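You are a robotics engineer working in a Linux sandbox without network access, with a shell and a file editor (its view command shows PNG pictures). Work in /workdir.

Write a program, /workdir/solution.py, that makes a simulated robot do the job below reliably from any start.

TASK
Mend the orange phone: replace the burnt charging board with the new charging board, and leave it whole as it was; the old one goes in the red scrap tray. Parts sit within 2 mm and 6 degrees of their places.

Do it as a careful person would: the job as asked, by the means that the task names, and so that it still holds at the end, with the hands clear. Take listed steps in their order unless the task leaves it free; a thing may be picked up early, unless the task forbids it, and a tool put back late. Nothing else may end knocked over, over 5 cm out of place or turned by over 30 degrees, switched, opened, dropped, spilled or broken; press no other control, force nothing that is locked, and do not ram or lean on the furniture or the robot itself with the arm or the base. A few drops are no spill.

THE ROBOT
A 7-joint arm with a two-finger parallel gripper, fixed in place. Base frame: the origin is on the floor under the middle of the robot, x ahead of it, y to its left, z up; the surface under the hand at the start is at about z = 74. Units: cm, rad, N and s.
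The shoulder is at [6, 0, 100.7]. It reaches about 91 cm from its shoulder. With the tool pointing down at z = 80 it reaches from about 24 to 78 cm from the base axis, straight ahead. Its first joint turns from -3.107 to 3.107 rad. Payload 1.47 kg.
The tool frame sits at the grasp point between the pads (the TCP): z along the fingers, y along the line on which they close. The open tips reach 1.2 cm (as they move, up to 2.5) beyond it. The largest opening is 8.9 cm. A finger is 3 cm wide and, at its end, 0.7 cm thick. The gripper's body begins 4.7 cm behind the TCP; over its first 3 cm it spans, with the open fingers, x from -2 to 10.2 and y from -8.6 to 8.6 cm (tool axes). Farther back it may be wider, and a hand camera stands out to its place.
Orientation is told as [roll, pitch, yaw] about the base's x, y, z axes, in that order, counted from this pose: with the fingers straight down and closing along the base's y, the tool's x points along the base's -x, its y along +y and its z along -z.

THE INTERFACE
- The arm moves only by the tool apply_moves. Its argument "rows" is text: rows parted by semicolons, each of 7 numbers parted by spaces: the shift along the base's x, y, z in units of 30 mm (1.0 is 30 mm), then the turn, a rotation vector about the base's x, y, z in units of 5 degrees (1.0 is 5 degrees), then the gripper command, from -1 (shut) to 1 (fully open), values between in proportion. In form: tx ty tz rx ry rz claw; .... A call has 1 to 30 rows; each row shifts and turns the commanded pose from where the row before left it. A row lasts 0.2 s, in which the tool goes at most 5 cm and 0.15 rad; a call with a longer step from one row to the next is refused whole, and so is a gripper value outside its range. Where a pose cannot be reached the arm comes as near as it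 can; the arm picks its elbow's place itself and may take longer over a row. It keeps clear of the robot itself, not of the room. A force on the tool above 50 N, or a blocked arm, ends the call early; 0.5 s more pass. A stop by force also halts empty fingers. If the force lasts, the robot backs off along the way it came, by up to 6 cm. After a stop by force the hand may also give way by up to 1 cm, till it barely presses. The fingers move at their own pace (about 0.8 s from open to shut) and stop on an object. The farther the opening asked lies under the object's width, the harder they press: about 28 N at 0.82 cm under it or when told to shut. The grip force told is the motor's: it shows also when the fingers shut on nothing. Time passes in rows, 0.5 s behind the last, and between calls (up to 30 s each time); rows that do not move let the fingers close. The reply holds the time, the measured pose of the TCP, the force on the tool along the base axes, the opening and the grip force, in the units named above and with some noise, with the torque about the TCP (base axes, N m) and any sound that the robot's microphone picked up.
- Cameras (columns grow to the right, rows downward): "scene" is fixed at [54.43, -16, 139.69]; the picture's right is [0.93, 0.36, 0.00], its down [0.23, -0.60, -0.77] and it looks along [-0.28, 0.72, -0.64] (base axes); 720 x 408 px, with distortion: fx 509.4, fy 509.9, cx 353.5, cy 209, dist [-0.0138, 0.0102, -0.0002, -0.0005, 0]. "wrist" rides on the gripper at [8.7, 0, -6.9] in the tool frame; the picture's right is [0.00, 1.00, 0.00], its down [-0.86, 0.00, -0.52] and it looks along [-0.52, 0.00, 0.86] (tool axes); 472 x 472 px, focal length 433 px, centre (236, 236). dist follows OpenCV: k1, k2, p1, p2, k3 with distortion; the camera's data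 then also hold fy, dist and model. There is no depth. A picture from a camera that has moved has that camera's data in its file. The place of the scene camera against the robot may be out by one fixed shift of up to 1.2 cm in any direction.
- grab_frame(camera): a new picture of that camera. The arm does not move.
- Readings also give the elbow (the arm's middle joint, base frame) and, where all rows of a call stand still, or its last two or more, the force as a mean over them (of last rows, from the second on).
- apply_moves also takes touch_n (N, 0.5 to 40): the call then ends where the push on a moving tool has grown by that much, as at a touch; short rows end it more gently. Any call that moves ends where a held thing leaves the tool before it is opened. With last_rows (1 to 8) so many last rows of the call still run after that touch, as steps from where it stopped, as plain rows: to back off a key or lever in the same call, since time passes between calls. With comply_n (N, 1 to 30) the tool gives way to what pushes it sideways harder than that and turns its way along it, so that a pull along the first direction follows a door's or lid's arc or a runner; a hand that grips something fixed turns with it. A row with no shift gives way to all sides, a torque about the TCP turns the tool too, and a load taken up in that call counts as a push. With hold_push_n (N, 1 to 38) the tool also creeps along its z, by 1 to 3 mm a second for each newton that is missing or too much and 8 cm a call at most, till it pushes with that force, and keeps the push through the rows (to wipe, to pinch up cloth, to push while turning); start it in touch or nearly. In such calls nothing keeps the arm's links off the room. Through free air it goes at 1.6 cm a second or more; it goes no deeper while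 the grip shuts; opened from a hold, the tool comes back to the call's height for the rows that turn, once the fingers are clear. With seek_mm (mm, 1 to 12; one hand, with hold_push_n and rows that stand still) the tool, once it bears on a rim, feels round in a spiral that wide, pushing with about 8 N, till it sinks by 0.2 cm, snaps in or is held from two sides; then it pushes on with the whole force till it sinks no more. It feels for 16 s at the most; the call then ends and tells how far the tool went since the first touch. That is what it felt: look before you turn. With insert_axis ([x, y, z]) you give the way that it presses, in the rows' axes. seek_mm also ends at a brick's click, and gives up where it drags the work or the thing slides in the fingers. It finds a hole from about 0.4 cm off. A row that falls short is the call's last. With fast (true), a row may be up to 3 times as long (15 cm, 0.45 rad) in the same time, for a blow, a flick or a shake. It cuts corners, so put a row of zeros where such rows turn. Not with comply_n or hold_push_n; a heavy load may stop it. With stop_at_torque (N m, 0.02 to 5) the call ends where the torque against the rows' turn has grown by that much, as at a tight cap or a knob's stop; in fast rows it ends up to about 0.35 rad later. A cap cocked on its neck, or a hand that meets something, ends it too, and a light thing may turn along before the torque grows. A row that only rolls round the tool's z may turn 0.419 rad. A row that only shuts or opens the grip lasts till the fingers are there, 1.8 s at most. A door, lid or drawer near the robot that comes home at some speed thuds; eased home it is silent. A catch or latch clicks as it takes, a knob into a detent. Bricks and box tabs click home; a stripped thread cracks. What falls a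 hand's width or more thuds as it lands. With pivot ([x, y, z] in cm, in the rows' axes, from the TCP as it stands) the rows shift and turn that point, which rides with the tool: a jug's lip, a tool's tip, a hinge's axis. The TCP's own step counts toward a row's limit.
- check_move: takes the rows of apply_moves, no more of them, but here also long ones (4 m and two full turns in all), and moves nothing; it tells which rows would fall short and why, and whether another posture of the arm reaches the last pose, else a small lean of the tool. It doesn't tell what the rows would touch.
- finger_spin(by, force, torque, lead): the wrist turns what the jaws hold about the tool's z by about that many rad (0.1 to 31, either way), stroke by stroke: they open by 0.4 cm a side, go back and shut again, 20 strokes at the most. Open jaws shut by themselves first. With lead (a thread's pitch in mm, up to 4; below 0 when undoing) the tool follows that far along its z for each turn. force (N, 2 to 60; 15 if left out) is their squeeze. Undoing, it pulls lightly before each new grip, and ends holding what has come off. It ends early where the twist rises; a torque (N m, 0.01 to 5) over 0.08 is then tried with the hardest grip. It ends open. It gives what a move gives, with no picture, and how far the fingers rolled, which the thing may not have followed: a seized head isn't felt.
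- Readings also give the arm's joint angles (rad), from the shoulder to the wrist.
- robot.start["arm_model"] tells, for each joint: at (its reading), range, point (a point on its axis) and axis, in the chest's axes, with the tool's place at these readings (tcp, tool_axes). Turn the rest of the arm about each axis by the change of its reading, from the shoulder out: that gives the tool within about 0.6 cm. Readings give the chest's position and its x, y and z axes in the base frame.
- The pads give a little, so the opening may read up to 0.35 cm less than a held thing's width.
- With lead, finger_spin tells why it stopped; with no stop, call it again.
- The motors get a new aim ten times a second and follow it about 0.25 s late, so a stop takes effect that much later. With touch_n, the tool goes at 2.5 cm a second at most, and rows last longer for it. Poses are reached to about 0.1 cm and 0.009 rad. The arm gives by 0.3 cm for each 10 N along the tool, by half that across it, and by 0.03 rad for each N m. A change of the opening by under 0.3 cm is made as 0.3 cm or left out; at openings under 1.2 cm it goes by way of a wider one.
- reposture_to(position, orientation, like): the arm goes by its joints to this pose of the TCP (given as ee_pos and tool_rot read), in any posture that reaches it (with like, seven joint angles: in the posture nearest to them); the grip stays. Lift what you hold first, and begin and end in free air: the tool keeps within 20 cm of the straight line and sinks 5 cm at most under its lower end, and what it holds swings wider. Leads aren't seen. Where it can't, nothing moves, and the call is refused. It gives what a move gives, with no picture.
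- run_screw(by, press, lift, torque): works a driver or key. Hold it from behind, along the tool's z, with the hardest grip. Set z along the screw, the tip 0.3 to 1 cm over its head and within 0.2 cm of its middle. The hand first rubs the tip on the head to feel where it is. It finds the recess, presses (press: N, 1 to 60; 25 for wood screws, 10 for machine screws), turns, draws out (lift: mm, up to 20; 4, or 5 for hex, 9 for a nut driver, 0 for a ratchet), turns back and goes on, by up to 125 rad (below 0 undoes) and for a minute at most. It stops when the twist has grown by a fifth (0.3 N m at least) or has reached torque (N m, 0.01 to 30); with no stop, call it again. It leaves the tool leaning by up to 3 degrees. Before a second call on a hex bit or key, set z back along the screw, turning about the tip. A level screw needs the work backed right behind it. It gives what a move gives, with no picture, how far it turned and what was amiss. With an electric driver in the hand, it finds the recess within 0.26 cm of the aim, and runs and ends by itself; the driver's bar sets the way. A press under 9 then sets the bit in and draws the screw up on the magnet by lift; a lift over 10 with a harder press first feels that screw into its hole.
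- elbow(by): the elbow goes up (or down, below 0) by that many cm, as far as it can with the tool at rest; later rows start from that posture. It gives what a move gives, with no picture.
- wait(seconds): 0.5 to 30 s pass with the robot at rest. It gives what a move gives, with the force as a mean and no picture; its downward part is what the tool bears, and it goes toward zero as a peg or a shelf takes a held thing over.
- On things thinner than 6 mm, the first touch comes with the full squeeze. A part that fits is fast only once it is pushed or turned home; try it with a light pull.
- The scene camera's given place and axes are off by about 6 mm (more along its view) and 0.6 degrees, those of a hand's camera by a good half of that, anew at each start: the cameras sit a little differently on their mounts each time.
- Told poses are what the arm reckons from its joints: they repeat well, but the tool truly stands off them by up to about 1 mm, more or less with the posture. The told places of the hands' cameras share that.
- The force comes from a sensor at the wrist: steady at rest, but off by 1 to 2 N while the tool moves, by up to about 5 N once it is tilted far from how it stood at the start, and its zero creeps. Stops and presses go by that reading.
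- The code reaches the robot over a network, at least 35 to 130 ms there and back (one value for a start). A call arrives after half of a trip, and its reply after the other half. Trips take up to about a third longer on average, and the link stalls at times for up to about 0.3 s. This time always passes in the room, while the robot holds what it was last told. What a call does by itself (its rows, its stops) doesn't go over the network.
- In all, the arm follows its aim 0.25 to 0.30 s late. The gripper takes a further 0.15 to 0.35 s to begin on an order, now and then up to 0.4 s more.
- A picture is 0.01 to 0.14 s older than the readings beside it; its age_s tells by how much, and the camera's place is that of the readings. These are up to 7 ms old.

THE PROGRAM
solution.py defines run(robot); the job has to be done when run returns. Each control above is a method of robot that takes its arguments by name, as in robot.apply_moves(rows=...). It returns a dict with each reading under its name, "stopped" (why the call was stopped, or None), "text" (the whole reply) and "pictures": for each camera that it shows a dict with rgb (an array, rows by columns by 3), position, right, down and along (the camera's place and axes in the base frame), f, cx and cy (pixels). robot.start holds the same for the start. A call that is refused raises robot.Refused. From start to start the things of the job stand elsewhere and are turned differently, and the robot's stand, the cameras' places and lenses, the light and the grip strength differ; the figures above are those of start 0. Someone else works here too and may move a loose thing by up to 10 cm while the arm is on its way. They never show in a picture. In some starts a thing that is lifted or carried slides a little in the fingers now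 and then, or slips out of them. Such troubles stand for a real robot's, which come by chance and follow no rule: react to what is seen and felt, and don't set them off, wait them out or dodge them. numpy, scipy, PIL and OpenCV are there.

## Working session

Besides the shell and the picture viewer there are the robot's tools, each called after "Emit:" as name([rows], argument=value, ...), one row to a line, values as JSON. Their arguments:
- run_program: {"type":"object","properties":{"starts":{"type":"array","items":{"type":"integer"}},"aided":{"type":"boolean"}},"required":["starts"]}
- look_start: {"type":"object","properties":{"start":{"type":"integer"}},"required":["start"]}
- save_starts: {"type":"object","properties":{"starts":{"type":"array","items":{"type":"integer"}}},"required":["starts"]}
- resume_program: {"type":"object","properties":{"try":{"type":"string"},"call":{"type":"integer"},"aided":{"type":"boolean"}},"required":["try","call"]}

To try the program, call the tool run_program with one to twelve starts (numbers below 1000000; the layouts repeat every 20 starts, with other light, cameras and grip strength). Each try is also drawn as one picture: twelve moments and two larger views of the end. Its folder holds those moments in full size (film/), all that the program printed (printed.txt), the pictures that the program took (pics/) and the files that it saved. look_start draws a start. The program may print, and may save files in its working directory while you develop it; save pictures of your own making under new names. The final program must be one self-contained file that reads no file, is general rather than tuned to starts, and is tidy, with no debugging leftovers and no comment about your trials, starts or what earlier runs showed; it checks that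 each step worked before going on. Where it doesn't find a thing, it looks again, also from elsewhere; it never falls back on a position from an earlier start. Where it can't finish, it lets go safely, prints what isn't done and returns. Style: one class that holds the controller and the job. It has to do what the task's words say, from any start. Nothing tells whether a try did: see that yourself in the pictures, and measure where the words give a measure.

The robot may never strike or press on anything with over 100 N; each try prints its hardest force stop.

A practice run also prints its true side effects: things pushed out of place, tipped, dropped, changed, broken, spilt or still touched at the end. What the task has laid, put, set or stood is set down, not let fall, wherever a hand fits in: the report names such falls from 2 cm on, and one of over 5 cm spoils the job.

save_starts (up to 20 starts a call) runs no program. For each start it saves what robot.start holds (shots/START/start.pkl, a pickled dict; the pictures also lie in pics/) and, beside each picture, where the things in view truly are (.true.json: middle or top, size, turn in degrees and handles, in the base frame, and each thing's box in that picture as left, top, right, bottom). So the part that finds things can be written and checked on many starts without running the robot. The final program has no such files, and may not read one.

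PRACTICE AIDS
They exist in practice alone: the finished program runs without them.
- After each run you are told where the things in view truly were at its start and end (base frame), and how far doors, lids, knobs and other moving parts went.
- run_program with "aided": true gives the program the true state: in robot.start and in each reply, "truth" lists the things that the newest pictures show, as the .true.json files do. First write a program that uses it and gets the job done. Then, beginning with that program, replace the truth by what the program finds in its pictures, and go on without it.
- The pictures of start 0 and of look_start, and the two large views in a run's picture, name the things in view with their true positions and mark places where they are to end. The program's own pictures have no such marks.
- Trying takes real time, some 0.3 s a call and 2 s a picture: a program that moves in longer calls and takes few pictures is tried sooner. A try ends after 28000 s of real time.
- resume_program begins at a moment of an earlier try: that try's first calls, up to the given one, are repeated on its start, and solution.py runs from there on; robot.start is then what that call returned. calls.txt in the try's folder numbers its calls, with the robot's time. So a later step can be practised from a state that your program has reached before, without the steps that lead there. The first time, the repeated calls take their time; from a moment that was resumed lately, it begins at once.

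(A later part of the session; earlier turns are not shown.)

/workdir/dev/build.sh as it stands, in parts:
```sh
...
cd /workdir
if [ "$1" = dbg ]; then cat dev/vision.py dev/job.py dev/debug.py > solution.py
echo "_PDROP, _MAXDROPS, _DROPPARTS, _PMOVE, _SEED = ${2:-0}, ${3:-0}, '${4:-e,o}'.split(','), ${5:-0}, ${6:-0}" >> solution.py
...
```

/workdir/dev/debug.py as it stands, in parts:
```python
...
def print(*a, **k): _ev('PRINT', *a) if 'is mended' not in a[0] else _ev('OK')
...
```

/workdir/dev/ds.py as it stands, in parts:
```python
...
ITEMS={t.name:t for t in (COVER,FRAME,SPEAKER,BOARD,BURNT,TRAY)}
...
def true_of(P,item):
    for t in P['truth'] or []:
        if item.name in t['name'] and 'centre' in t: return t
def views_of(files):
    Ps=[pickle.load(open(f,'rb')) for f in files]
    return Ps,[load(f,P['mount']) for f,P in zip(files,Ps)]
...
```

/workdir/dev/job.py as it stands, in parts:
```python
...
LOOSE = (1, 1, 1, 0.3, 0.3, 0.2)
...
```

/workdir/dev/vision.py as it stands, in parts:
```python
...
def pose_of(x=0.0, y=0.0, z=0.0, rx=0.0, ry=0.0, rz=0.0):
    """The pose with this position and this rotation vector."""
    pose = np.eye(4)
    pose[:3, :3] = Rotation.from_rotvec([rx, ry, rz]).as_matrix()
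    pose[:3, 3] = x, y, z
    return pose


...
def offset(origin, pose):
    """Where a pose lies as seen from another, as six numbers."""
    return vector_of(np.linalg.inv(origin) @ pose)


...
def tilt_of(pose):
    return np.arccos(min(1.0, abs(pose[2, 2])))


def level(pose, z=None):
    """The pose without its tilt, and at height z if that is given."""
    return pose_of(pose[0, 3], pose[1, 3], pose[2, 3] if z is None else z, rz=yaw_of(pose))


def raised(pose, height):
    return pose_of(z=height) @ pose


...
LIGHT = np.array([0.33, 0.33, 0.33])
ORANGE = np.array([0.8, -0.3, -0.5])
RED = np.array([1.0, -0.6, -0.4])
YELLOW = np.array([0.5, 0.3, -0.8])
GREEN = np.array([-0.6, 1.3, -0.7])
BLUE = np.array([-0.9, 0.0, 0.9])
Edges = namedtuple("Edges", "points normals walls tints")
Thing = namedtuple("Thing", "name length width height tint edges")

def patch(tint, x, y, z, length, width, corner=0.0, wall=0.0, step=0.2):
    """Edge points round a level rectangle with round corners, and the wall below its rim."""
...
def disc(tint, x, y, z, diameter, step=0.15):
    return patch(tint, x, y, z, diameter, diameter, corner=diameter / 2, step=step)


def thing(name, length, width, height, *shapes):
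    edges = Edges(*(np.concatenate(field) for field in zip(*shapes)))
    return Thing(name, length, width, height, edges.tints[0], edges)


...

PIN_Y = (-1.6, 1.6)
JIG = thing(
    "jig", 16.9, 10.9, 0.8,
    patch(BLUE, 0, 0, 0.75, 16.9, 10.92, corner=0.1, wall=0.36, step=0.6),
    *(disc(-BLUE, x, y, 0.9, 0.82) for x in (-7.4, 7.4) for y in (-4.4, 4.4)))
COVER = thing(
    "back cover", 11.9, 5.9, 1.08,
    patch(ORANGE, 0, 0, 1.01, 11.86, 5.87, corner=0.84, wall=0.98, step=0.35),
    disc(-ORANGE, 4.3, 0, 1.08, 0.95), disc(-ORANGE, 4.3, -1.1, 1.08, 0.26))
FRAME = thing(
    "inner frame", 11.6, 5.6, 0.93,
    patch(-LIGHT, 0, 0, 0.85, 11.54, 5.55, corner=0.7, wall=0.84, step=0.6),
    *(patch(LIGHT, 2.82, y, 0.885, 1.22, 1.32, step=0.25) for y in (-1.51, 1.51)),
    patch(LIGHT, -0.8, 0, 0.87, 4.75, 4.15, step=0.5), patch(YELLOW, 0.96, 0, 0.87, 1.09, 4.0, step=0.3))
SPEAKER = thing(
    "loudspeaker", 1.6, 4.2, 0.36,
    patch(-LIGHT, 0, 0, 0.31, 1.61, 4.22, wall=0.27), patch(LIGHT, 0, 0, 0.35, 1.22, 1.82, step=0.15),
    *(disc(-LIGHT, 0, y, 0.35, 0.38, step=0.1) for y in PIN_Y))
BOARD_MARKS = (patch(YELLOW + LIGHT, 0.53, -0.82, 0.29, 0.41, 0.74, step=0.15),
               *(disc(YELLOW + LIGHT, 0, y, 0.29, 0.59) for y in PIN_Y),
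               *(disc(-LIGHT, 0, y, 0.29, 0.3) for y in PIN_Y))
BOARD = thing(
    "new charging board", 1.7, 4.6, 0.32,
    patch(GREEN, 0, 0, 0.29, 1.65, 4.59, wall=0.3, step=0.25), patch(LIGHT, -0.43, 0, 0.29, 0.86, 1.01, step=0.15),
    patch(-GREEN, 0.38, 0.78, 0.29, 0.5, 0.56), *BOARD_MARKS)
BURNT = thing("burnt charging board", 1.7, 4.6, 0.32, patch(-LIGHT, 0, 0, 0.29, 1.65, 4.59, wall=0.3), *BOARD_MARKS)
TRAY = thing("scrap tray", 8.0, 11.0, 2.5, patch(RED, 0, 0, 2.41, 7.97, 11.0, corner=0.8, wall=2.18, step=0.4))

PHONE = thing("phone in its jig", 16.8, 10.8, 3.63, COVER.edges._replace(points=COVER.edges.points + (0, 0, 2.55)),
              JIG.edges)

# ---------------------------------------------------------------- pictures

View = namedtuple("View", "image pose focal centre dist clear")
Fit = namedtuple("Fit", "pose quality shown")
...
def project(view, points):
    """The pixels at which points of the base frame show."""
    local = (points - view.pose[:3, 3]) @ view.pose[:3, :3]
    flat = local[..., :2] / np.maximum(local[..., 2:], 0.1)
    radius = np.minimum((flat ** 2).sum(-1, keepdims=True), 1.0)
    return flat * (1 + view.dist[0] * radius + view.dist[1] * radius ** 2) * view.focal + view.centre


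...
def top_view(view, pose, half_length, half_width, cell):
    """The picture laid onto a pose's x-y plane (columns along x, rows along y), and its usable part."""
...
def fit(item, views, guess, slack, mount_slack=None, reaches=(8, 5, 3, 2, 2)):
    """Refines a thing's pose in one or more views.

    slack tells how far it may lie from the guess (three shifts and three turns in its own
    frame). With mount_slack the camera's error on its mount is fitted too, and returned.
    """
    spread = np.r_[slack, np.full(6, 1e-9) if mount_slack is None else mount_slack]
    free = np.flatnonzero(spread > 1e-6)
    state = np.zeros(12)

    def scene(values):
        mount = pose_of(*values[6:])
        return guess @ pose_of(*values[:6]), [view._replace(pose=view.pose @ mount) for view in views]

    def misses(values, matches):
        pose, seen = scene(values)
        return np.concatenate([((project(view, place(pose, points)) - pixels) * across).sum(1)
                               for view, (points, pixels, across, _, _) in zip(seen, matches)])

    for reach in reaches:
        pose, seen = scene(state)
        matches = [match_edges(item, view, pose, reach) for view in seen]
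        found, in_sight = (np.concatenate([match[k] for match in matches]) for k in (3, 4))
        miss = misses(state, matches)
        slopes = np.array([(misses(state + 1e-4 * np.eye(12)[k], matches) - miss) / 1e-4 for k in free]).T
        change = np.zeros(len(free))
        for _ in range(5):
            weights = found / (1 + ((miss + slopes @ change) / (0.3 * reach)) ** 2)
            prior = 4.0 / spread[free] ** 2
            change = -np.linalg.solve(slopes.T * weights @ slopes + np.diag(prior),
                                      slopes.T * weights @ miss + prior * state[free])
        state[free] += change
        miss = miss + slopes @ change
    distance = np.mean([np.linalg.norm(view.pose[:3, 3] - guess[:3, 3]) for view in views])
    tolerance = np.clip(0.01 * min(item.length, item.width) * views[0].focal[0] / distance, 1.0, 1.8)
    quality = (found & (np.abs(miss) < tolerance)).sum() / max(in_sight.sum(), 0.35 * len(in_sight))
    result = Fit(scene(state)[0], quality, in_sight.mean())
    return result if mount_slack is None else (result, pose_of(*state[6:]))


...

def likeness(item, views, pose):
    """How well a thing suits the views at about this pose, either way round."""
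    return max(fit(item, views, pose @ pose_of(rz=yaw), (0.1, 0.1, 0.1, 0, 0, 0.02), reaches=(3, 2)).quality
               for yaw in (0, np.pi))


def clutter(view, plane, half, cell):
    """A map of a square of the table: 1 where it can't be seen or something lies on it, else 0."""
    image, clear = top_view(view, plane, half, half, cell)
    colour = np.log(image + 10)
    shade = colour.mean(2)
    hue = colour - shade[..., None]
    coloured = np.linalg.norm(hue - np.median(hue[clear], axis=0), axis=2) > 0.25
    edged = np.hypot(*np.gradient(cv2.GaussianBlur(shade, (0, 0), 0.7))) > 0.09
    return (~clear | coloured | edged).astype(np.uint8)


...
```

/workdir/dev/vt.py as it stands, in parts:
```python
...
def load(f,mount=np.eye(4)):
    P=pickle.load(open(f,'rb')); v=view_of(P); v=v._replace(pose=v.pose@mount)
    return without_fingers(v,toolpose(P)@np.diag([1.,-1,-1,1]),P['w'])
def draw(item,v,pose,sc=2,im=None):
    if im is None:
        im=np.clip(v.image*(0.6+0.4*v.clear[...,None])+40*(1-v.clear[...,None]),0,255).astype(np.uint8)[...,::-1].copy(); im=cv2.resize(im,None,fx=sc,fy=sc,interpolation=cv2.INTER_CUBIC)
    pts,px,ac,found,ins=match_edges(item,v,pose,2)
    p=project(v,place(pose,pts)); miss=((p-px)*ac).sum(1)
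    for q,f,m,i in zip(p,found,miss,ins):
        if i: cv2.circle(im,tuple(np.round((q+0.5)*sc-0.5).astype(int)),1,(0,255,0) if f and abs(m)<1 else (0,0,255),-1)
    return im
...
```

```bash
cd /workdir && cat > dev/rect2.py <<'EOF'
from ds import *
pairs=pickle.load(open('dev/pairs.pkl','rb'))
rows=[]
for want,h in ((BURNT,0.6),(BURNT,2.8),(BOARD,2.8)):
    for k in (0,1):
        row=[]
        for name,files,t in pairs:
            if name!=want.name or abs(t['centre'][2]-74-h)>0.1: continue
            Ps,V=views_of(files)
            g=pose_of(*t['centre'][:2],t['centre'][2]-want.height/2,rz=np.radians(t['yaw']+90))
            im,_=top_view(V[k],raised(g,0.29),1.25,2.75,0.022)
            row.append(im)
        row=(row+[row[0]*0]*15)[:15]
        rows.append(np.hstack(row))
cv2.imwrite('pics/a.png',np.vstack(rows)[...,::-1])
EOF
python3 dev/rect2.py
```

```text
[ WARN:0@0.823] global loadsave.cpp:1063 imwrite_ Unsupported depth image for selected encoder is fallbacked to CV_8U.
```

View /workdir/pics/a.png

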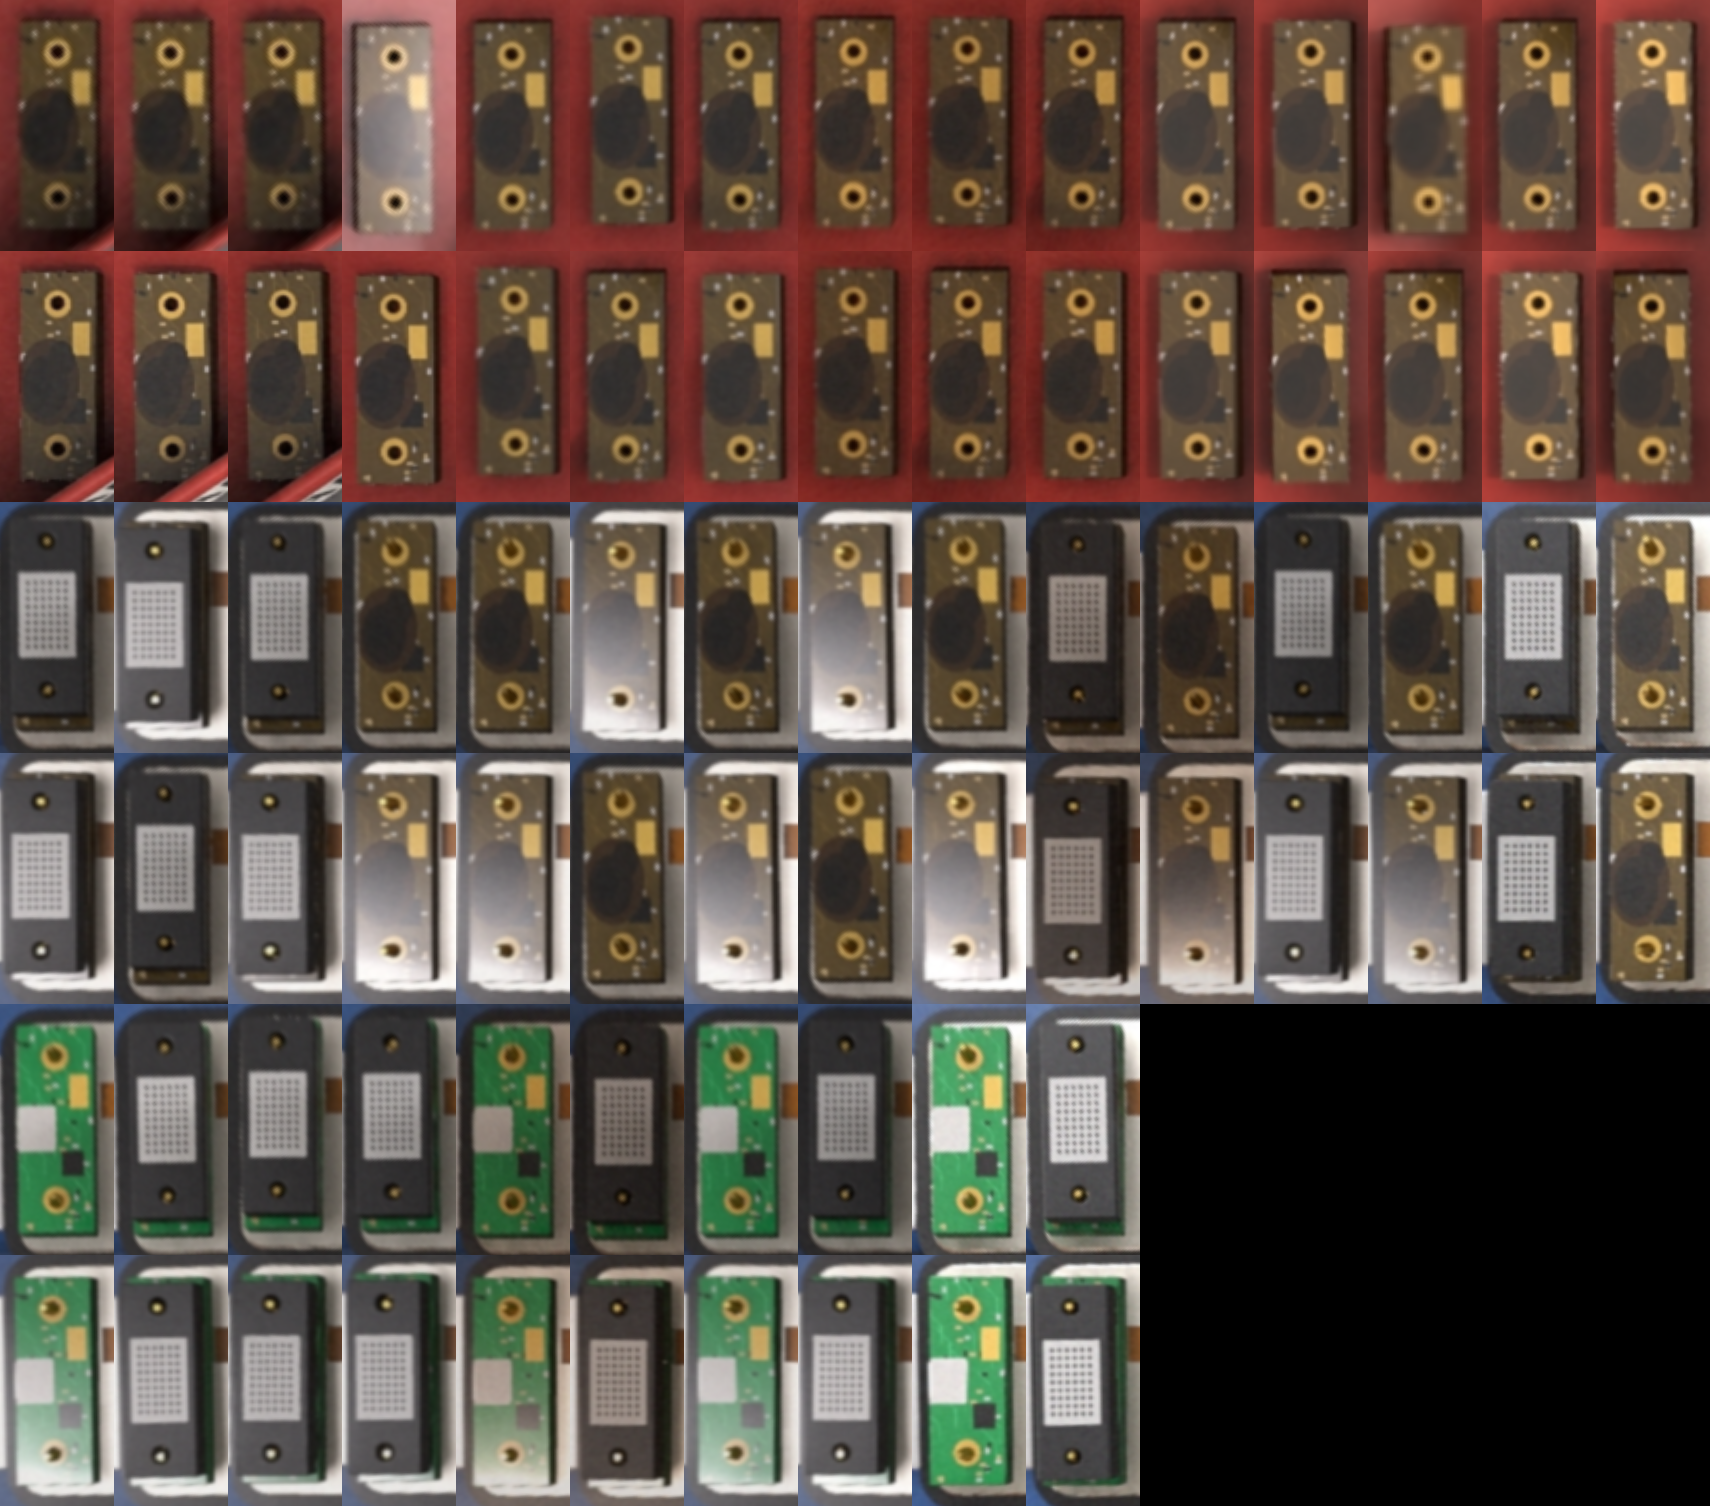

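```bash
cd /workdir && python3 - <<'EOF'
import pickle,sys
sys.path.insert(0,'dev')
from ds import *
pairs=pickle.load(open('dev/pairs.pkl','rb')); out=[]
for name,files,t in pairs:
    P=pickle.load(open(files[1],'rb')); it=ITEMS[name]
    hidden=False
    for o in (COVER,SPEAKER,FRAME):
        u=true_of(P,o)
        if o is not it and u and np.linalg.norm(np.subtract(u['centre'][:2],t['centre'][:2]))<1 and u['centre'][2]>t['centre'][2]: hidden=True
    if not hidden: out.append((name,files,t))
pickle.dump(out,open('dev/pairs.pkl','wb'))
import collections
print(collections.Counter((n,round(t['centre'][2]-74,1)) for n,_,t in out))
EOF
cat > dev/conf.py <<'EOF'
from ds import *
import collections
pairs=pickle.load(open('dev/pairs.pkl','rb'))
FAR=(16,10,6,4,2,2); LOOSE=(1,1,1,.3,.3,.2)
R=collections.defaultdict(list)
for name,files,t in pairs:
    it=ITEMS[name]
    if it not in (SPEAKER,BURNT,BOARD): continue
    Ps,V=views_of(files)
    g=pose_of(*t['centre'][:2],t['centre'][2]-it.height/2,rz=np.radians(t['yaw']+90))
    F=fit(it,V,g,LOOSE,reaches=FAR)
    R[name,round(t['centre'][2]-74,1)].append([F.quality]+[likeness(o,V,F.pose) for o in (SPEAKER,BURNT,BOARD)]+list(np.abs(offset(g,F.pose)[:3]))+[np.degrees(tilt_of(F.pose))])
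np.set_printoptions(precision=2,suppress=True,linewidth=150)
print('own | speaker burnt board | err xyz tilt')
for k,v in R.items(): v=np.array(v); print(k,len(v)); print('   min',v.min(0)); print('   max',v.max(0))
EOF
python3 dev/conf.py
```

```text
Counter({('burnt charging board', 0.6): 15, ('scrap tray', 1.2): 15, ('loudspeaker', 3.2): 13, ('inner frame', 0.5): 12, ('back cover', 0.5): 11, ('burnt charging board', 2.8): 10, ('back cover', 3.1): 9, ('inner frame', 3.0): 9, ('loudspeaker', 0.2): 9, ('new charging board', 1.3): 7, ('burnt charging board', 1.2): 7, ('new charging board', 2.8): 4, ('burnt charging board', 3.8): 2, ('back cover', 4.0): 1})
own | speaker burnt board | err xyz tilt
('burnt charging board', 0.6) 15
   min [0.39 0.22 0.4  0.38 0.01 0.   0.01 0.31]
   max [0.73 0.35 0.73 0.75 0.11 0.08 0.19 9.01]
('loudspeaker', 3.2) 13
   min [0.53 0.52 0.25 0.15 0.01 0.   0.   0.52]
   max [ 0.71  0.71  0.37  0.27  0.12  0.08  0.19 12.99]
('loudspeaker', 0.2) 9
   min [0.96 0.96 0.34 0.18 0.   0.   0.   0.52]
   max [1.   1.   0.49 0.21 0.07 0.07 0.12 2.25]
('burnt charging board', 2.8) 10
   min [0.76 0.33 0.76 0.34 0.01 0.   0.04 1.68]
   max [0.83 0.43 0.83 0.45 0.05 0.07 0.19 6.8 ]
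('new charging board', 1.3) 7
   min [0.63 0.09 0.36 0.63 0.   0.01 0.01 0.46]
   max [0.92 0.23 0.61 0.92 0.11 0.12 0.13 1.62]
('new charging board', 2.8) 4
   min [0.78 0.28 0.72 0.78 0.   0.   0.02 1.24]
   max [0.85 0.36 0.78 0.85 0.1  0.04 0.1  1.71]
('burnt charging board', 1.2) 7
   min [0.85 0.25 0.86 0.65 0.   0.01 0.04 0.99]
   max [0.98 0.39 0.98 0.73 0.05 0.05 0.17 2.19]
('burnt charging board', 3.8) 2
   min [0.89 0.27 0.89 0.7  0.04 0.03 0.08 1.45]
   max [0.91 0.28 0.91 0.71 0.1  0.05 0.12 2.18]
```

```bash
cd /workdir && cat > dev/hue.py <<'EOF'
from ds import *
import collections
pairs=pickle.load(open('dev/pairs.pkl','rb'))
R=collections.defaultdict(list)
for name,files,t in pairs:
    it=ITEMS[name]; Ps,V=views_of(files)
    g=pose_of(*t['centre'][:2],t['centre'][2]-it.height/2,rz=np.radians(t['yaw']+90))
    px=[]
    for v in V:
        im,cl=top_view(v,raised(g,it.height),0.4*it.length,0.45*it.width,it.length/30); px.append(im[cl])
    px=np.concatenate(px); 
    m=np.median(px,0); ch=px-px.mean(1,keepdims=True); c=np.median(ch,0)
    hsv=cv2.cvtColor(m[None,None]/255,cv2.COLOR_RGB2HSV)[0,0]
    R[name,round(t['centre'][2]-74,1)].append([(hsv[0]+90)%360-90,hsv[1],hsv[2],np.degrees(np.arctan2(np.sqrt(3)*(c[1]-c[2]),2*c[0]-c[1]-c[2]))])
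np.set_printoptions(precision=2,suppress=True,linewidth=150)
for k,v in sorted(R.items()): v=np.array(v); print(k,len(v),'   min',v.min(0),'   max',v.max(0))
# colour cast over all starts: cover hue in the scene pictures
import json
H=[]
for k in range(20):
    S=pickle.load(open(f'shots/{k}/start.pkl','rb'))
    for cam in ('scene','wrist'):
        im=np.asarray(S['pictures'][cam]['rgb'],np.float32); hsv=cv2.cvtColor(im/255,cv2.COLOR_RGB2HSV); h=(hsv[...,0]+90)%360-90
        m=(hsv[...,1]>0.55)&(hsv[...,2]>0.3)&(h>-30)&(h<50)
        hist=np.histogram(h[m],np.arange(-30,51,2))[0]
        if cam=='wrist': print(k,cam,[(int(-29+2*i),int(hist[i])) for i in range(1,len(hist)-1) if hist[i]>hist[i-1] and hist[i]>=hist[i+1] and hist[i]>150])
EOF
python3 dev/hue.py
```

```text
('back cover', 0.5) 11    min [16.15  0.65  0.63 15.13]    max [19.04  0.72  0.9  18.26]
('back cover', 3.1) 9    min [16.58  0.67  0.64 15.13]    max [18.17  0.72  0.83 17.34]
('back cover', 4.0) 1    min [17.27  0.74  0.66 15.69]    max [17.27  0.74  0.66 15.69]
('burnt charging board', 0.6) 15    min [23.61  0.3   0.27 27.38]    max [42.4   0.5   0.53 34.67]
('burnt charging board', 1.2) 7    min [29.14  0.35  0.26 35.05]    max [36.71  0.41  0.43 36.27]
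('burnt charging board', 2.8) 10    min [33.07  0.35  0.33 29.35]    max [39.8   0.44  0.47 36.2 ]
('burnt charging board', 3.8) 2    min [32.72  0.28  0.36 32.97]    max [35.21  0.37  0.41 35.37]
('inner frame', 0.5) 12    min [33.52  0.21  0.38 17.34]    max [46.    0.33  0.54 24.43]
('inner frame', 3.0) 9    min [32.67  0.19  0.39 15.34]    max [46.49  0.31  0.48 23.17]
('loudspeaker', 0.2) 9    min [-66.71   0.02   0.27 -45.25]    max [256.44   0.15   0.39  19.47]
('loudspeaker', 3.2) 13    min [-71.57   0.02   0.29 -19.88]    max [30.85  0.18  0.38 21.1 ]
('new charging board', 1.3) 7    min [127.42   0.51   0.37 123.96]    max [137.72   0.59   0.64 135.83]
('new charging board', 2.8) 4    min [ 94.95   0.36   0.43 106.94]    max [135.58   0.51   0.65 134.56]
('scrap tray', 1.2) 15    min [2.43 0.61 0.43 1.76]    max [4.6  0.71 0.56 3.99]
0 wrist [(19, 6457)]
1 wrist [(17, 5187)]
2 wrist [(3, 3500), (17, 2226)]
3 wrist [(17, 8209)]
4 wrist []
5 wrist [(17, 13312), (37, 175)]
6 wrist [(3, 4234), (17, 6360), (37, 243)]
7 wrist [(5, 675), (13, 2965), (17, 7472), (35, 288)]
8 wrist [(15, 5737), (21, 10166)]
9 wrist []
10 wrist [(15, 4593), (19, 4183)]
11 wrist [(3, 1450), (15, 2611), (19, 4312)]
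12 wrist [(3, 6430)]
13 wrist []
14 wrist [(3, 5068), (15, 4540), (19, 5540)]
15 wrist [(19, 4401)]
16 wrist [(3, 682), (15, 3846), (19, 4797)]
17 wrist [(15, 1173), (21, 7258)]
18 wrist [(3, 2936), (17, 2439), (37, 190)]
19 wrist [(15, 3602)]
```

```bash
cd /workdir && python3 - <<'EOF'
import re
s=open('dev/vision.py').read()
s=s.replace('''Thing = namedtuple("Thing", "name length width height tint edges")''','''# A thing's hues are the range, in degrees round the colour wheel, in which the colour of its face lies.
Thing = namedtuple("Thing", "name length width height hues edges")
ANY_HUE = (-180, 180)''')
s=s.replace('''def thing(name, length, width, height, *shapes):
    edges = Edges(*(np.concatenate(field) for field in zip(*shapes)))
    return Thing(name, length, width, height, edges.tints[0], edges)
''','''def thing(name, size, hues, *shapes):
    return Thing(name, *size, hues, Edges(*(np.concatenate(field) for field in zip(*shapes))))
''')
a=s.index('PIN_Y = '); b=s.index('# ---------------------------------------------------------------- pictures')
s=s[:a]+'''PIN_Y = (-1.6, 1.6)
COVER = thing(
    "back cover", (11.9, 5.9, 1.08), (10, 28),
    patch(ORANGE, 0, 0, 1.01, 11.86, 5.87, corner=0.84, wall=0.98, step=0.35),
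    disc(-ORANGE, 4.3, 0, 1.08, 0.95), disc(-ORANGE, 4.3, -1.1, 1.08, 0.26))
PHONE = thing(
    "phone in its jig", (16.8, 10.8, 3.63), ANY_HUE,
    COVER.edges._replace(points=COVER.edges.points + (0, 0, 2.55)),
    patch(BLUE, 0, 0, 0.75, 16.9, 10.92, corner=0.1, wall=0.36, step=0.6),
    *(disc(-BLUE, x, y, 0.9, 0.82) for x in (-7.4, 7.4) for y in (-4.4, 4.4)))
FRAME = thing(
    "inner frame", (11.6, 5.6, 0.93), ANY_HUE,
    patch(-LIGHT, 0, 0, 0.85, 11.54, 5.55, corner=0.7, wall=0.84, step=0.6),
    *(patch(LIGHT, 2.82, y, 0.885, 1.22, 1.32, step=0.25) for y in (-1.51, 1.51)),
    patch(LIGHT, -0.8, 0, 0.87, 4.75, 4.15, step=0.5), patch(YELLOW, 0.96, 0, 0.87, 1.09, 4.0, step=0.3))
SPEAKER = thing(
    "loudspeaker", (1.6, 4.2, 0.36), ANY_HUE,
    patch(-LIGHT, 0, 0, 0.31, 1.61, 4.22, wall=0.27, step=0.25), patch(LIGHT, 0, 0, 0.35, 1.22, 1.82, step=0.1),
    *(disc(-LIGHT, 0, y, 0.35, 0.38, step=0.1) for y in PIN_Y))
BOARD_MARKS = (
    patch(YELLOW + LIGHT, 0.53, -0.82, 0.29, 0.41, 0.74, step=0.15),
    *(disc(YELLOW + LIGHT, 0, y, 0.29, 0.59) for y in PIN_Y), *(disc(-LIGHT, 0, y, 0.29, 0.3) for y in PIN_Y))
BOARD = thing(
    "new charging board", (1.7, 4.6, 0.32), (80, 170),
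    patch(GREEN, 0, 0, 0.29, 1.65, 4.59, wall=0.3, step=0.25), patch(LIGHT, -0.43, 0, 0.29, 0.86, 1.01, step=0.15),
    patch(-GREEN, 0.38, 0.78, 0.29, 0.5, 0.56), *BOARD_MARKS)
BURNT = thing(
    "burnt charging board", (1.7, 4.6, 0.32), (15, 60),
    patch(0.6 * GREEN - LIGHT, 0, 0, 0.29, 1.65, 4.59, wall=0.3), *BOARD_MARKS)
TRAY = thing(
    "scrap tray", (8.0, 11.0, 2.5), (-15, 10),
    patch(RED, 0, 0, 2.41, 7.97, 11.0, corner=0.8, wall=2.18, step=0.4))

'''+s[b:]
a=s.index('def likeness'); b=s.index('def clutter')
s=s[:a]+'''def has_colour(item, views, pose):
    """Tells whether a thing's own hue shows where its face would be. Glare pales a hue but doesn't change it."""
    faces = [top_view(view, raised(pose, item.height), 0.4 * item.length, 0.45 * item.width, item.length / 30)
             for view in views]
    red, green, blue = np.concatenate([image[clear] for image, clear in faces]).T
    if len(red) == 0:
        return False
    hue = np.degrees(np.arctan2(np.sqrt(3) * np.median(green - blue), np.median(2 * red - green - blue)))
    return item.hues[0] <= hue <= item.hues[1]


'''+s[b:]
open('dev/vision.py','w').write(s)
EOF
cat > dev/conf.py <<'EOF'
from ds import *
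import collections
pairs=pickle.load(open('dev/pairs.pkl','rb'))
FAR=(16,10,6,4,2,2); LOOSE=(1,1,1,.3,.3,.2)
R=collections.defaultdict(list)
def lk(o,V,p):
    F=max((fit(o,V,p@pose_of(rz=y),LOOSE,reaches=FAR) for y in (0,np.pi)),key=lambda F:F.quality)
    return F.quality*(1 if has_colour(o,V,F.pose) else -1)
for name,files,t in pairs:
    it=ITEMS[name]
    grp=(SPEAKER,BURNT,BOARD) if it in (SPEAKER,BURNT,BOARD) else (COVER,FRAME,TRAY)
    Ps,V=views_of(files)
    g=pose_of(*t['centre'][:2],t['centre'][2]-it.height/2,rz=np.radians(t['yaw']+90))
    F=fit(it,V,g,LOOSE,reaches=FAR); F2=fit(it,V[1:],level(F.pose,g[2,3]),(1,1,.02,0,0,.2),reaches=(6,4,2,2))
    R[name,round(t['centre'][2]-74,1)].append([F.quality*(1 if has_colour(it,V,F.pose) else -1)]+[lk(o,V,F.pose) for o in grp if o is not it]+list((offset(g,F.pose)[:3]))+[np.degrees(tilt_of(F.pose))]+list(offset(g,F2.pose)[:2])+[np.degrees(offset(g,F2.pose)[5])])
np.set_printoptions(precision=2,suppress=True,linewidth=150)
print('own | rivals | err xyz tilt | flat xy yaw')
for k,v in sorted(R.items()): v=np.array(v); print(k,len(v)); print('   min',v.min(0)); print('   max',v.max(0))
EOF
python3 dev/conf.py
```

```text
own | rivals | err xyz tilt | flat xy yaw
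('back cover', 0.5) 11
   min [ 0.83  0.08 -0.29 -0.09 -0.09 -0.09  0.02 -0.13 -0.09 -0.41]
   max [ 0.97  0.18 -0.2   0.02  0.09  0.07  0.8   0.02  0.09  0.46]
('back cover', 3.1) 9
   min [ 0.88  0.1  -0.15 -0.08 -0.08 -0.13  0.07 -0.09 -0.08 -0.23]
   max [0.99 0.14 0.17 0.06 0.05 0.02 0.41 0.09 0.05 0.34]
('back cover', 4.0) 1
   min [ 1.    0.15 -0.07 -0.01 -0.    0.03  0.24 -0.01 -0.02 -0.25]
   max [ 1.    0.15 -0.07 -0.01 -0.    0.03  0.24 -0.01 -0.02 -0.25]
('burnt charging board', 0.6) 15
   min [ 0.5   0.25 -0.77 -0.12 -0.1  -0.13  1.45 -0.11 -0.11 -0.77]
   max [ 0.85  0.38 -0.38  0.1   0.07  0.23  9.22  0.06  0.07 -0.06]
('burnt charging board', 1.2) 7
   min [ 0.9   0.31 -0.74 -0.05  0.   -0.04  1.07 -0.1  -0.02 -0.51]
   max [ 0.99  0.37 -0.67  0.01  0.05  0.17  2.23  0.03  0.13  0.42]
('burnt charging board', 2.8) 10
   min [ 0.77  0.3  -0.46 -0.05 -0.06  0.04  1.98 -0.15 -0.11 -0.94]
   max [ 0.83  0.37 -0.42  0.04  0.07  0.19  6.85 -0.01  0.06  0.26]
('burnt charging board', 3.8) 2
   min [ 0.9   0.33 -0.71  0.04 -0.05  0.08  1.54  0.03  0.02  0.22]
   max [ 0.94  0.34 -0.7   0.1  -0.03  0.12  2.25  0.09  0.03  0.52]
('inner frame', 0.5) 12
   min [ 0.79  0.   -0.07 -0.13 -0.12 -0.07  0.11 -0.15 -0.11 -0.43]
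   max [ 0.91  0.04 -0.   -0.01  0.01  0.04  0.81 -0.04  0.01  0.48]
('inner frame', 3.0) 9
   min [ 0.8  -0.4  -0.13 -0.09 -0.08  0.    0.24 -0.13 -0.08 -0.2 ]
   max [ 0.88  0.4   0.11 -0.    0.03  0.09  0.9  -0.03  0.04  0.39]
('loudspeaker', 0.2) 9
   min [ 0.97 -0.54 -0.25 -0.07 -0.07 -0.12  0.27 -0.08 -0.07 -0.5 ]
   max [ 1.    0.54 -0.21  0.04  0.05  0.1   1.81  0.01  0.04  0.59]
('loudspeaker', 3.2) 13
   min [ 0.57 -0.47 -0.35 -0.11 -0.06 -0.05  0.19 -0.11 -0.07 -0.52]
   max [ 0.78  0.41 -0.23  0.05  0.05  0.21  8.69  0.07  0.05  0.26]
('new charging board', 1.3) 7
   min [ 0.63  0.15 -0.81 -0.11 -0.07 -0.13  0.46 -0.08 -0.08 -0.62]
   max [ 0.92  0.32 -0.54  0.02  0.12  0.08  1.62  0.04  0.04  0.66]
('new charging board', 2.8) 4
   min [ 0.78  0.28 -0.87 -0.1   0.    0.02  1.24 -0.12 -0.   -0.5 ]
   max [ 0.85  0.33 -0.72 -0.    0.04  0.1   1.71 -0.05  0.04  0.19]
('scrap tray', 1.2) 15
   min [ 0.65 -0.24  0.08 -0.02 -0.05  0.01  0.07 -0.05 -0.09 -0.37]
   max [ 0.99 -0.08  0.17  0.06  0.12  0.11  1.49  0.13  0.12  0.17]
```

```bash
cd /workdir && python3 - <<'EOF'
s=open('dev/vision.py').read()
s=s.replace('''    patch(0.6 * GREEN - LIGHT, 0, 0, 0.29, 1.65, 4.59, wall=0.3), *BOARD_MARKS)''','''    patch(0.6 * GREEN - LIGHT, 0, 0, 0.29, 1.65, 4.59, wall=0.3, step=0.25),
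    patch(-YELLOW - LIGHT, -0.2, 0.1, 0.29, 1.2, 1.9, corner=0.6, step=0.3), *BOARD_MARKS)''')
open('dev/vision.py','w').write(s)
EOF
python3 dev/conf.py | grep -A2 -E "burnt|loud"; cat > dev/dr.py <<'EOF'
from ds import *
pairs=pickle.load(open('dev/pairs.pkl','rb'))
FAR=(16,10,6,4,2,2); LOOSE=(1,1,1,.3,.3,.2); L=[]
for name,files,t in pairs:
    it=ITEMS[name]
    if it is not BURNT: continue
    Ps,V=views_of(files)
    g=pose_of(*t['centre'][:2],t['centre'][2]-it.height/2,rz=np.radians(t['yaw']+90))
    F=fit(it,V,g,LOOSE,reaches=FAR); L.append((F.quality,files,V,F))
L.sort(key=lambda x:x[0]); rows=[]
for k in (0,1):
    row=[]
    for q,files,V,F in L[:1]+L[3:5]+L[-1:]:
        print(q,files); im=draw(BURNT,V[k],F.pose,3); c=(project(V[k],F.pose[:3,3])*3).astype(int)
        row.append(cv2.getRectSubPix(im,(440,440),(float(c[0]),float(c[1]))))
    rows.append(np.hstack(row))
cv2.imwrite('pics/a.png',np.vstack(rows))
EOF
python3 dev/dr.py
```

```text
('burnt charging board', 0.6) 15
   min [ 0.52  0.23 -0.77 -0.11 -0.09 -0.07  0.38 -0.11 -0.11 -0.91]
   max [ 0.82  0.34 -0.38  0.1   0.08  0.22  8.15  0.05  0.07 -0.11]
('burnt charging board', 1.2) 7
   min [ 0.83  0.3  -0.74 -0.05  0.   -0.03  0.74 -0.1  -0.01 -0.49]
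   max [ 0.93  0.37 -0.67 -0.    0.05  0.17  1.89  0.03  0.13  0.41]
('burnt charging board', 2.8) 10
   min [ 0.76  0.3  -0.46 -0.04 -0.06  0.04  2.77 -0.15 -0.11 -0.97]
   max [ 0.8   0.37 -0.42  0.04  0.07  0.19  6.15 -0.01  0.07  0.26]
('burnt charging board', 3.8) 2
   min [ 0.84  0.33 -0.71  0.04 -0.04  0.08  1.16  0.03  0.02  0.2 ]
   max [ 0.89  0.34 -0.7   0.1  -0.03  0.12  1.9   0.09  0.03  0.48]
--
('loudspeaker', 0.2) 9
   min [ 0.97 -0.47 -0.25 -0.07 -0.07 -0.12  0.27 -0.08 -0.07 -0.5 ]
   max [ 1.    0.45 -0.21  0.04  0.05  0.1   1.81  0.01  0.04  0.59]
('loudspeaker', 3.2) 13
   min [ 0.57 -0.41 -0.35 -0.11 -0.06 -0.05  0.19 -0.11 -0.07 -0.52]
   max [ 0.78  0.39 -0.23  0.05  0.05  0.21  8.69  0.07  0.05  0.26]
0.5204918032786885 ['runs/020_start14/p165.pkl', 'runs/020_start14/p167.pkl']
0.569672131147541 ['runs/021_start16/p119.pkl', 'runs/021_start16/p121.pkl']
0.5819672131147541 ['runs/021_start16/p123.pkl', 'runs/021_start16/p125.pkl']
0.9262295081967213 ['runs/021_start15/p109.pkl', 'runs/021_start15/p111.pkl']
0.5204918032786885 ['runs/020_start14/p165.pkl', 'runs/020_start14/p167.pkl']
0.569672131147541 ['runs/021_start16/p119.pkl', 'runs/021_start16/p121.pkl']
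0.5819672131147541 ['runs/021_start16/p123.pkl', 'runs/021_start16/p125.pkl']
0.9262295081967213 ['runs/021_start15/p109.pkl', 'runs/021_start15/p111.pkl']
```

View /workdir/pics/a.png

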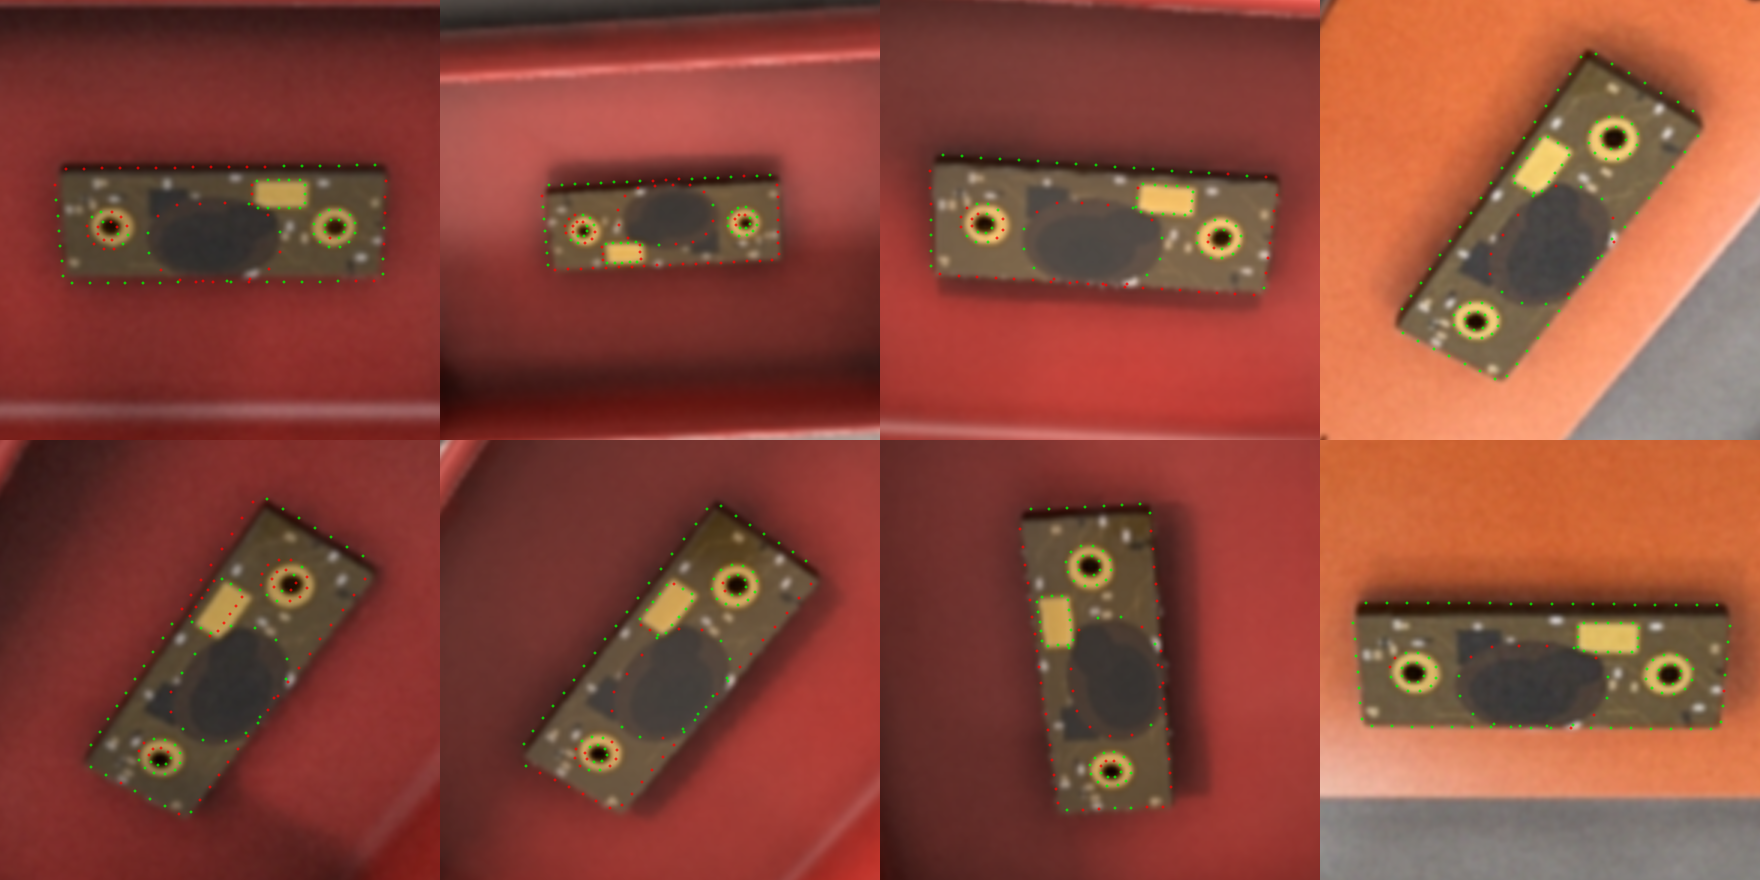

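```bash
cd /workdir && python3 - <<'EOF'
s=open('dev/vision.py').read()
s=s.replace('''    slack tells how far it may lie from the guess (three shifts and three turns in its own
    frame). With mount_slack the camera's error on its mount is fitted too, and returned.
    """
    spread = np.r_[slack, np.full(6, 1e-9) if mount_slack is None else mount_slack]
    free = np.flatnonzero(spread > 1e-6)
    state = np.zeros(12)

    def scene(values):
        mount = pose_of(*values[6:])
        return guess @ pose_of(*values[:6]), [view._replace(pose=view.pose @ mount) for view in views]
''','''    slack tells how far it may lie from the guess (three shifts and three turns in its own
    frame). With mount_slack the camera's error on its mount is fitted too, and returned.
    Several views may each be off by a few pixels, as the arm's readings are.
    """
    spread = np.r_[slack, mount_slack or np.zeros(6), np.full(2 * len(views), 2.0 * (len(views) > 1))]
    free = np.flatnonzero(spread)
    state = np.zeros(len(spread))

    def scene(values):
        mount = pose_of(*values[6:12])
        return guess @ pose_of(*values[:6]), [view._replace(pose=view.pose @ mount, centre=view.centre + shift)
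                                              for view, shift in zip(views, values[12:].reshape(-1, 2))]
''')
s=s.replace("slopes = np.array([(misses(state + 1e-4 * np.eye(12)[k], matches) - miss) / 1e-4 for k in free]).T","slopes = np.array([(misses(state + nudge, matches) - miss) / 1e-4 for nudge in 1e-4 * np.eye(len(state))[free]]).T")
s=s.replace("(result, pose_of(*state[6:]))","(result, pose_of(*state[6:12]))")
open('dev/vision.py','w').write(s)
EOF
python3 dev/conf.py
```

```text
own | rivals | err xyz tilt | flat xy yaw
('back cover', 0.5) 11
   min [ 0.9   0.09 -0.32 -0.15 -0.08 -0.15  0.05 -0.13 -0.09 -0.41]
   max [ 0.98  0.18 -0.22  0.03  0.1   0.02  1.22  0.02  0.09  0.46]
('back cover', 3.1) 9
   min [ 0.94  0.11 -0.15 -0.09 -0.09 -0.07  0.1  -0.09 -0.08 -0.23]
   max [0.99 0.16 0.15 0.07 0.04 0.01 0.5  0.09 0.05 0.34]
('back cover', 4.0) 1
   min [ 1.    0.15 -0.07 -0.01 -0.01  0.04  0.21 -0.01 -0.02 -0.25]
   max [ 1.    0.15 -0.07 -0.01 -0.01  0.04  0.21 -0.01 -0.02 -0.25]
('burnt charging board', 0.6) 15
   min [ 0.64  0.26 -0.8  -0.09 -0.08  0.    0.73 -0.11 -0.11 -0.9 ]
   max [ 0.83  0.35 -0.72  0.07  0.07  0.12  6.25  0.06  0.07 -0.11]
('burnt charging board', 1.2) 7
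   min [ 0.87  0.33 -0.75 -0.06  0.01 -0.03  0.56 -0.1  -0.01 -0.49]
   max [ 0.94  0.4  -0.73 -0.02  0.07  0.11  1.61  0.03  0.13  0.42]
('burnt charging board', 2.8) 10
   min [ 0.75  0.27 -0.47 -0.09 -0.08  0.01  2.23 -0.15 -0.11 -0.97]
   max [ 0.87  0.39 -0.42  0.03  0.07  0.07  3.84 -0.01  0.07  0.27]
('burnt charging board', 3.8) 2
   min [ 0.84  0.3  -0.73  0.02 -0.03  0.05  0.96  0.03  0.02  0.2 ]
   max [ 0.88  0.33 -0.73  0.08 -0.01  0.09  1.68  0.09  0.03  0.48]
('inner frame', 0.5) 12
   min [ 0.88 -0.   -0.07 -0.16 -0.13 -0.11  0.04 -0.15 -0.11 -0.43]
   max [ 0.92  0.04 -0.   -0.06  0.01 -0.05  0.16 -0.04  0.01  0.49]
('inner frame', 3.0) 9
   min [ 0.85  0.44 -0.13 -0.14 -0.09 -0.07  0.05 -0.13 -0.08 -0.2 ]
   max [ 0.9   0.52  0.11 -0.03  0.01 -0.01  0.31 -0.02  0.04  0.39]
('loudspeaker', 0.2) 9
   min [ 0.98 -0.45 -0.24 -0.08 -0.1  -0.1   0.11 -0.08 -0.07 -0.49]
   max [ 1.    0.47 -0.19 -0.02  0.02 -0.05  1.26  0.01  0.04  0.59]
('loudspeaker', 3.2) 13
   min [ 0.71 -0.43 -0.36 -0.14 -0.08 -0.08  0.38 -0.11 -0.07 -0.76]
   max [ 0.81  0.43 -0.23  0.05  0.05 -0.    2.5   0.07  0.05  0.27]
('new charging board', 1.3) 7
   min [ 0.88  0.19 -0.75 -0.12 -0.05 -0.17  0.43 -0.08 -0.08 -0.62]
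   max [ 0.95  0.29 -0.65 -0.02  0.13 -0.07  0.98  0.04  0.04  0.66]
('new charging board', 2.8) 4
   min [ 0.8   0.28 -0.8  -0.16 -0.04 -0.13  0.79 -0.12 -0.   -0.5 ]
   max [ 0.86  0.35 -0.67 -0.06 -0.   -0.06  1.16 -0.05  0.04  0.2 ]
('scrap tray', 1.2) 15
   min [ 0.72 -0.19  0.09 -0.02 -0.18 -0.15  0.12 -0.05 -0.21 -0.38]
   max [ 1.   -0.07  0.18  0.07  0.07  0.09  1.3   0.13  0.12  0.18]
```

```bash
cd /workdir && cat > dev/hue.py <<'EOF'
from ds import *
import collections
pairs=pickle.load(open('dev/pairs.pkl','rb'))
R=collections.defaultdict(list)
def hs(px):
    r,g,b=px.T; x,y=np.median(2*r-g-b),np.sqrt(3)*np.median(g-b)
    return [np.degrees(np.arctan2(y,x)),np.hypot(x,y)/np.median(r+g+b)]
for name,files,t in pairs:
    it=ITEMS[name]; Ps,V=views_of(files)
    g=pose_of(*t['centre'][:2],t['centre'][2]-it.height/2,rz=np.radians(t['yaw']+90))
    px=[]
    for v in V:
        im,cl=top_view(v,raised(g,it.height),0.4*it.length,0.45*it.width,it.length/30); px.append(im[cl])
    one=np.array([hs(p) for p in px])
    R[name,round(t['centre'][2]-74,1)].append(hs(np.concatenate(px))+[one[:,0].min(),one[:,0].max(),one[:,1].min(),one[:,1].max()])
np.set_printoptions(precision=2,suppress=True,linewidth=150)
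for k,v in sorted(R.items()): v=np.array(v); print(k,len(v),'   min',v.min(0),'   max',v.max(0))
EOF
python3 dev/hue.py
```

```text
('back cover', 0.5) 11    min [15.25  0.62 14.27 15.63  0.55  0.64]    max [18.15  0.68 17.21 18.5   0.67  0.76]
('back cover', 3.1) 9    min [15.21  0.6  14.51 15.41  0.55  0.66]    max [17.09  0.71 16.54 17.54  0.66  0.75]
('back cover', 4.0) 1    min [15.65  0.74 15.59 15.74  0.73  0.76]    max [15.65  0.74 15.59 15.74  0.73  0.76]
('burnt charging board', 0.6) 15    min [26.66  0.15 21.92 30.81  0.11  0.27]    max [34.78  0.37 34.74 34.89  0.37  0.37]
('burnt charging board', 1.2) 7    min [35.13  0.27 34.92 35.49  0.26  0.28]    max [36.41  0.31 36.15 36.67  0.27  0.32]
('burnt charging board', 2.8) 10    min [29.08  0.16 20.82 32.01  0.06  0.28]    max [36.26  0.3  36.05 36.84  0.29  0.39]
('burnt charging board', 3.8) 2    min [33.17  0.23 31.18 35.72  0.18  0.26]    max [35.61  0.26 35.35 36.24  0.25  0.34]
('inner frame', 0.5) 12    min [13.4   0.02  9.47 20.43  0.01  0.02]    max [24.53  0.09 24.34 26.46  0.09  0.12]
('inner frame', 3.0) 9    min [15.18  0.02 13.61 21.41  0.01  0.02]    max [24.5   0.13 23.07 26.11  0.1   0.15]
('loudspeaker', 0.2) 9    min [-45.12   0.01 -57.4  -38.71   0.01   0.01]    max [19.97  0.1  19.85 20.04  0.11  0.11]
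('loudspeaker', 3.2) 13    min [-20.04   0.01 -29.66 -14.68   0.01   0.01]    max [21.56  0.12 21.21 22.06  0.12  0.15]
('new charging board', 1.3) 7    min [120.4    0.41 118.31 121.79   0.41   0.42]    max [132.27   0.47 131.72 132.03   0.45   0.5 ]
('new charging board', 2.8) 4    min [101.6    0.25  91.4  119.53   0.12   0.42]    max [130.28   0.41 130.19 130.53   0.4    0.46]
('scrap tray', 1.2) 15    min [1.85 0.59 1.04 2.06 0.34 0.69]    max [3.64 0.86 3.57 3.79 0.85 0.85]
```

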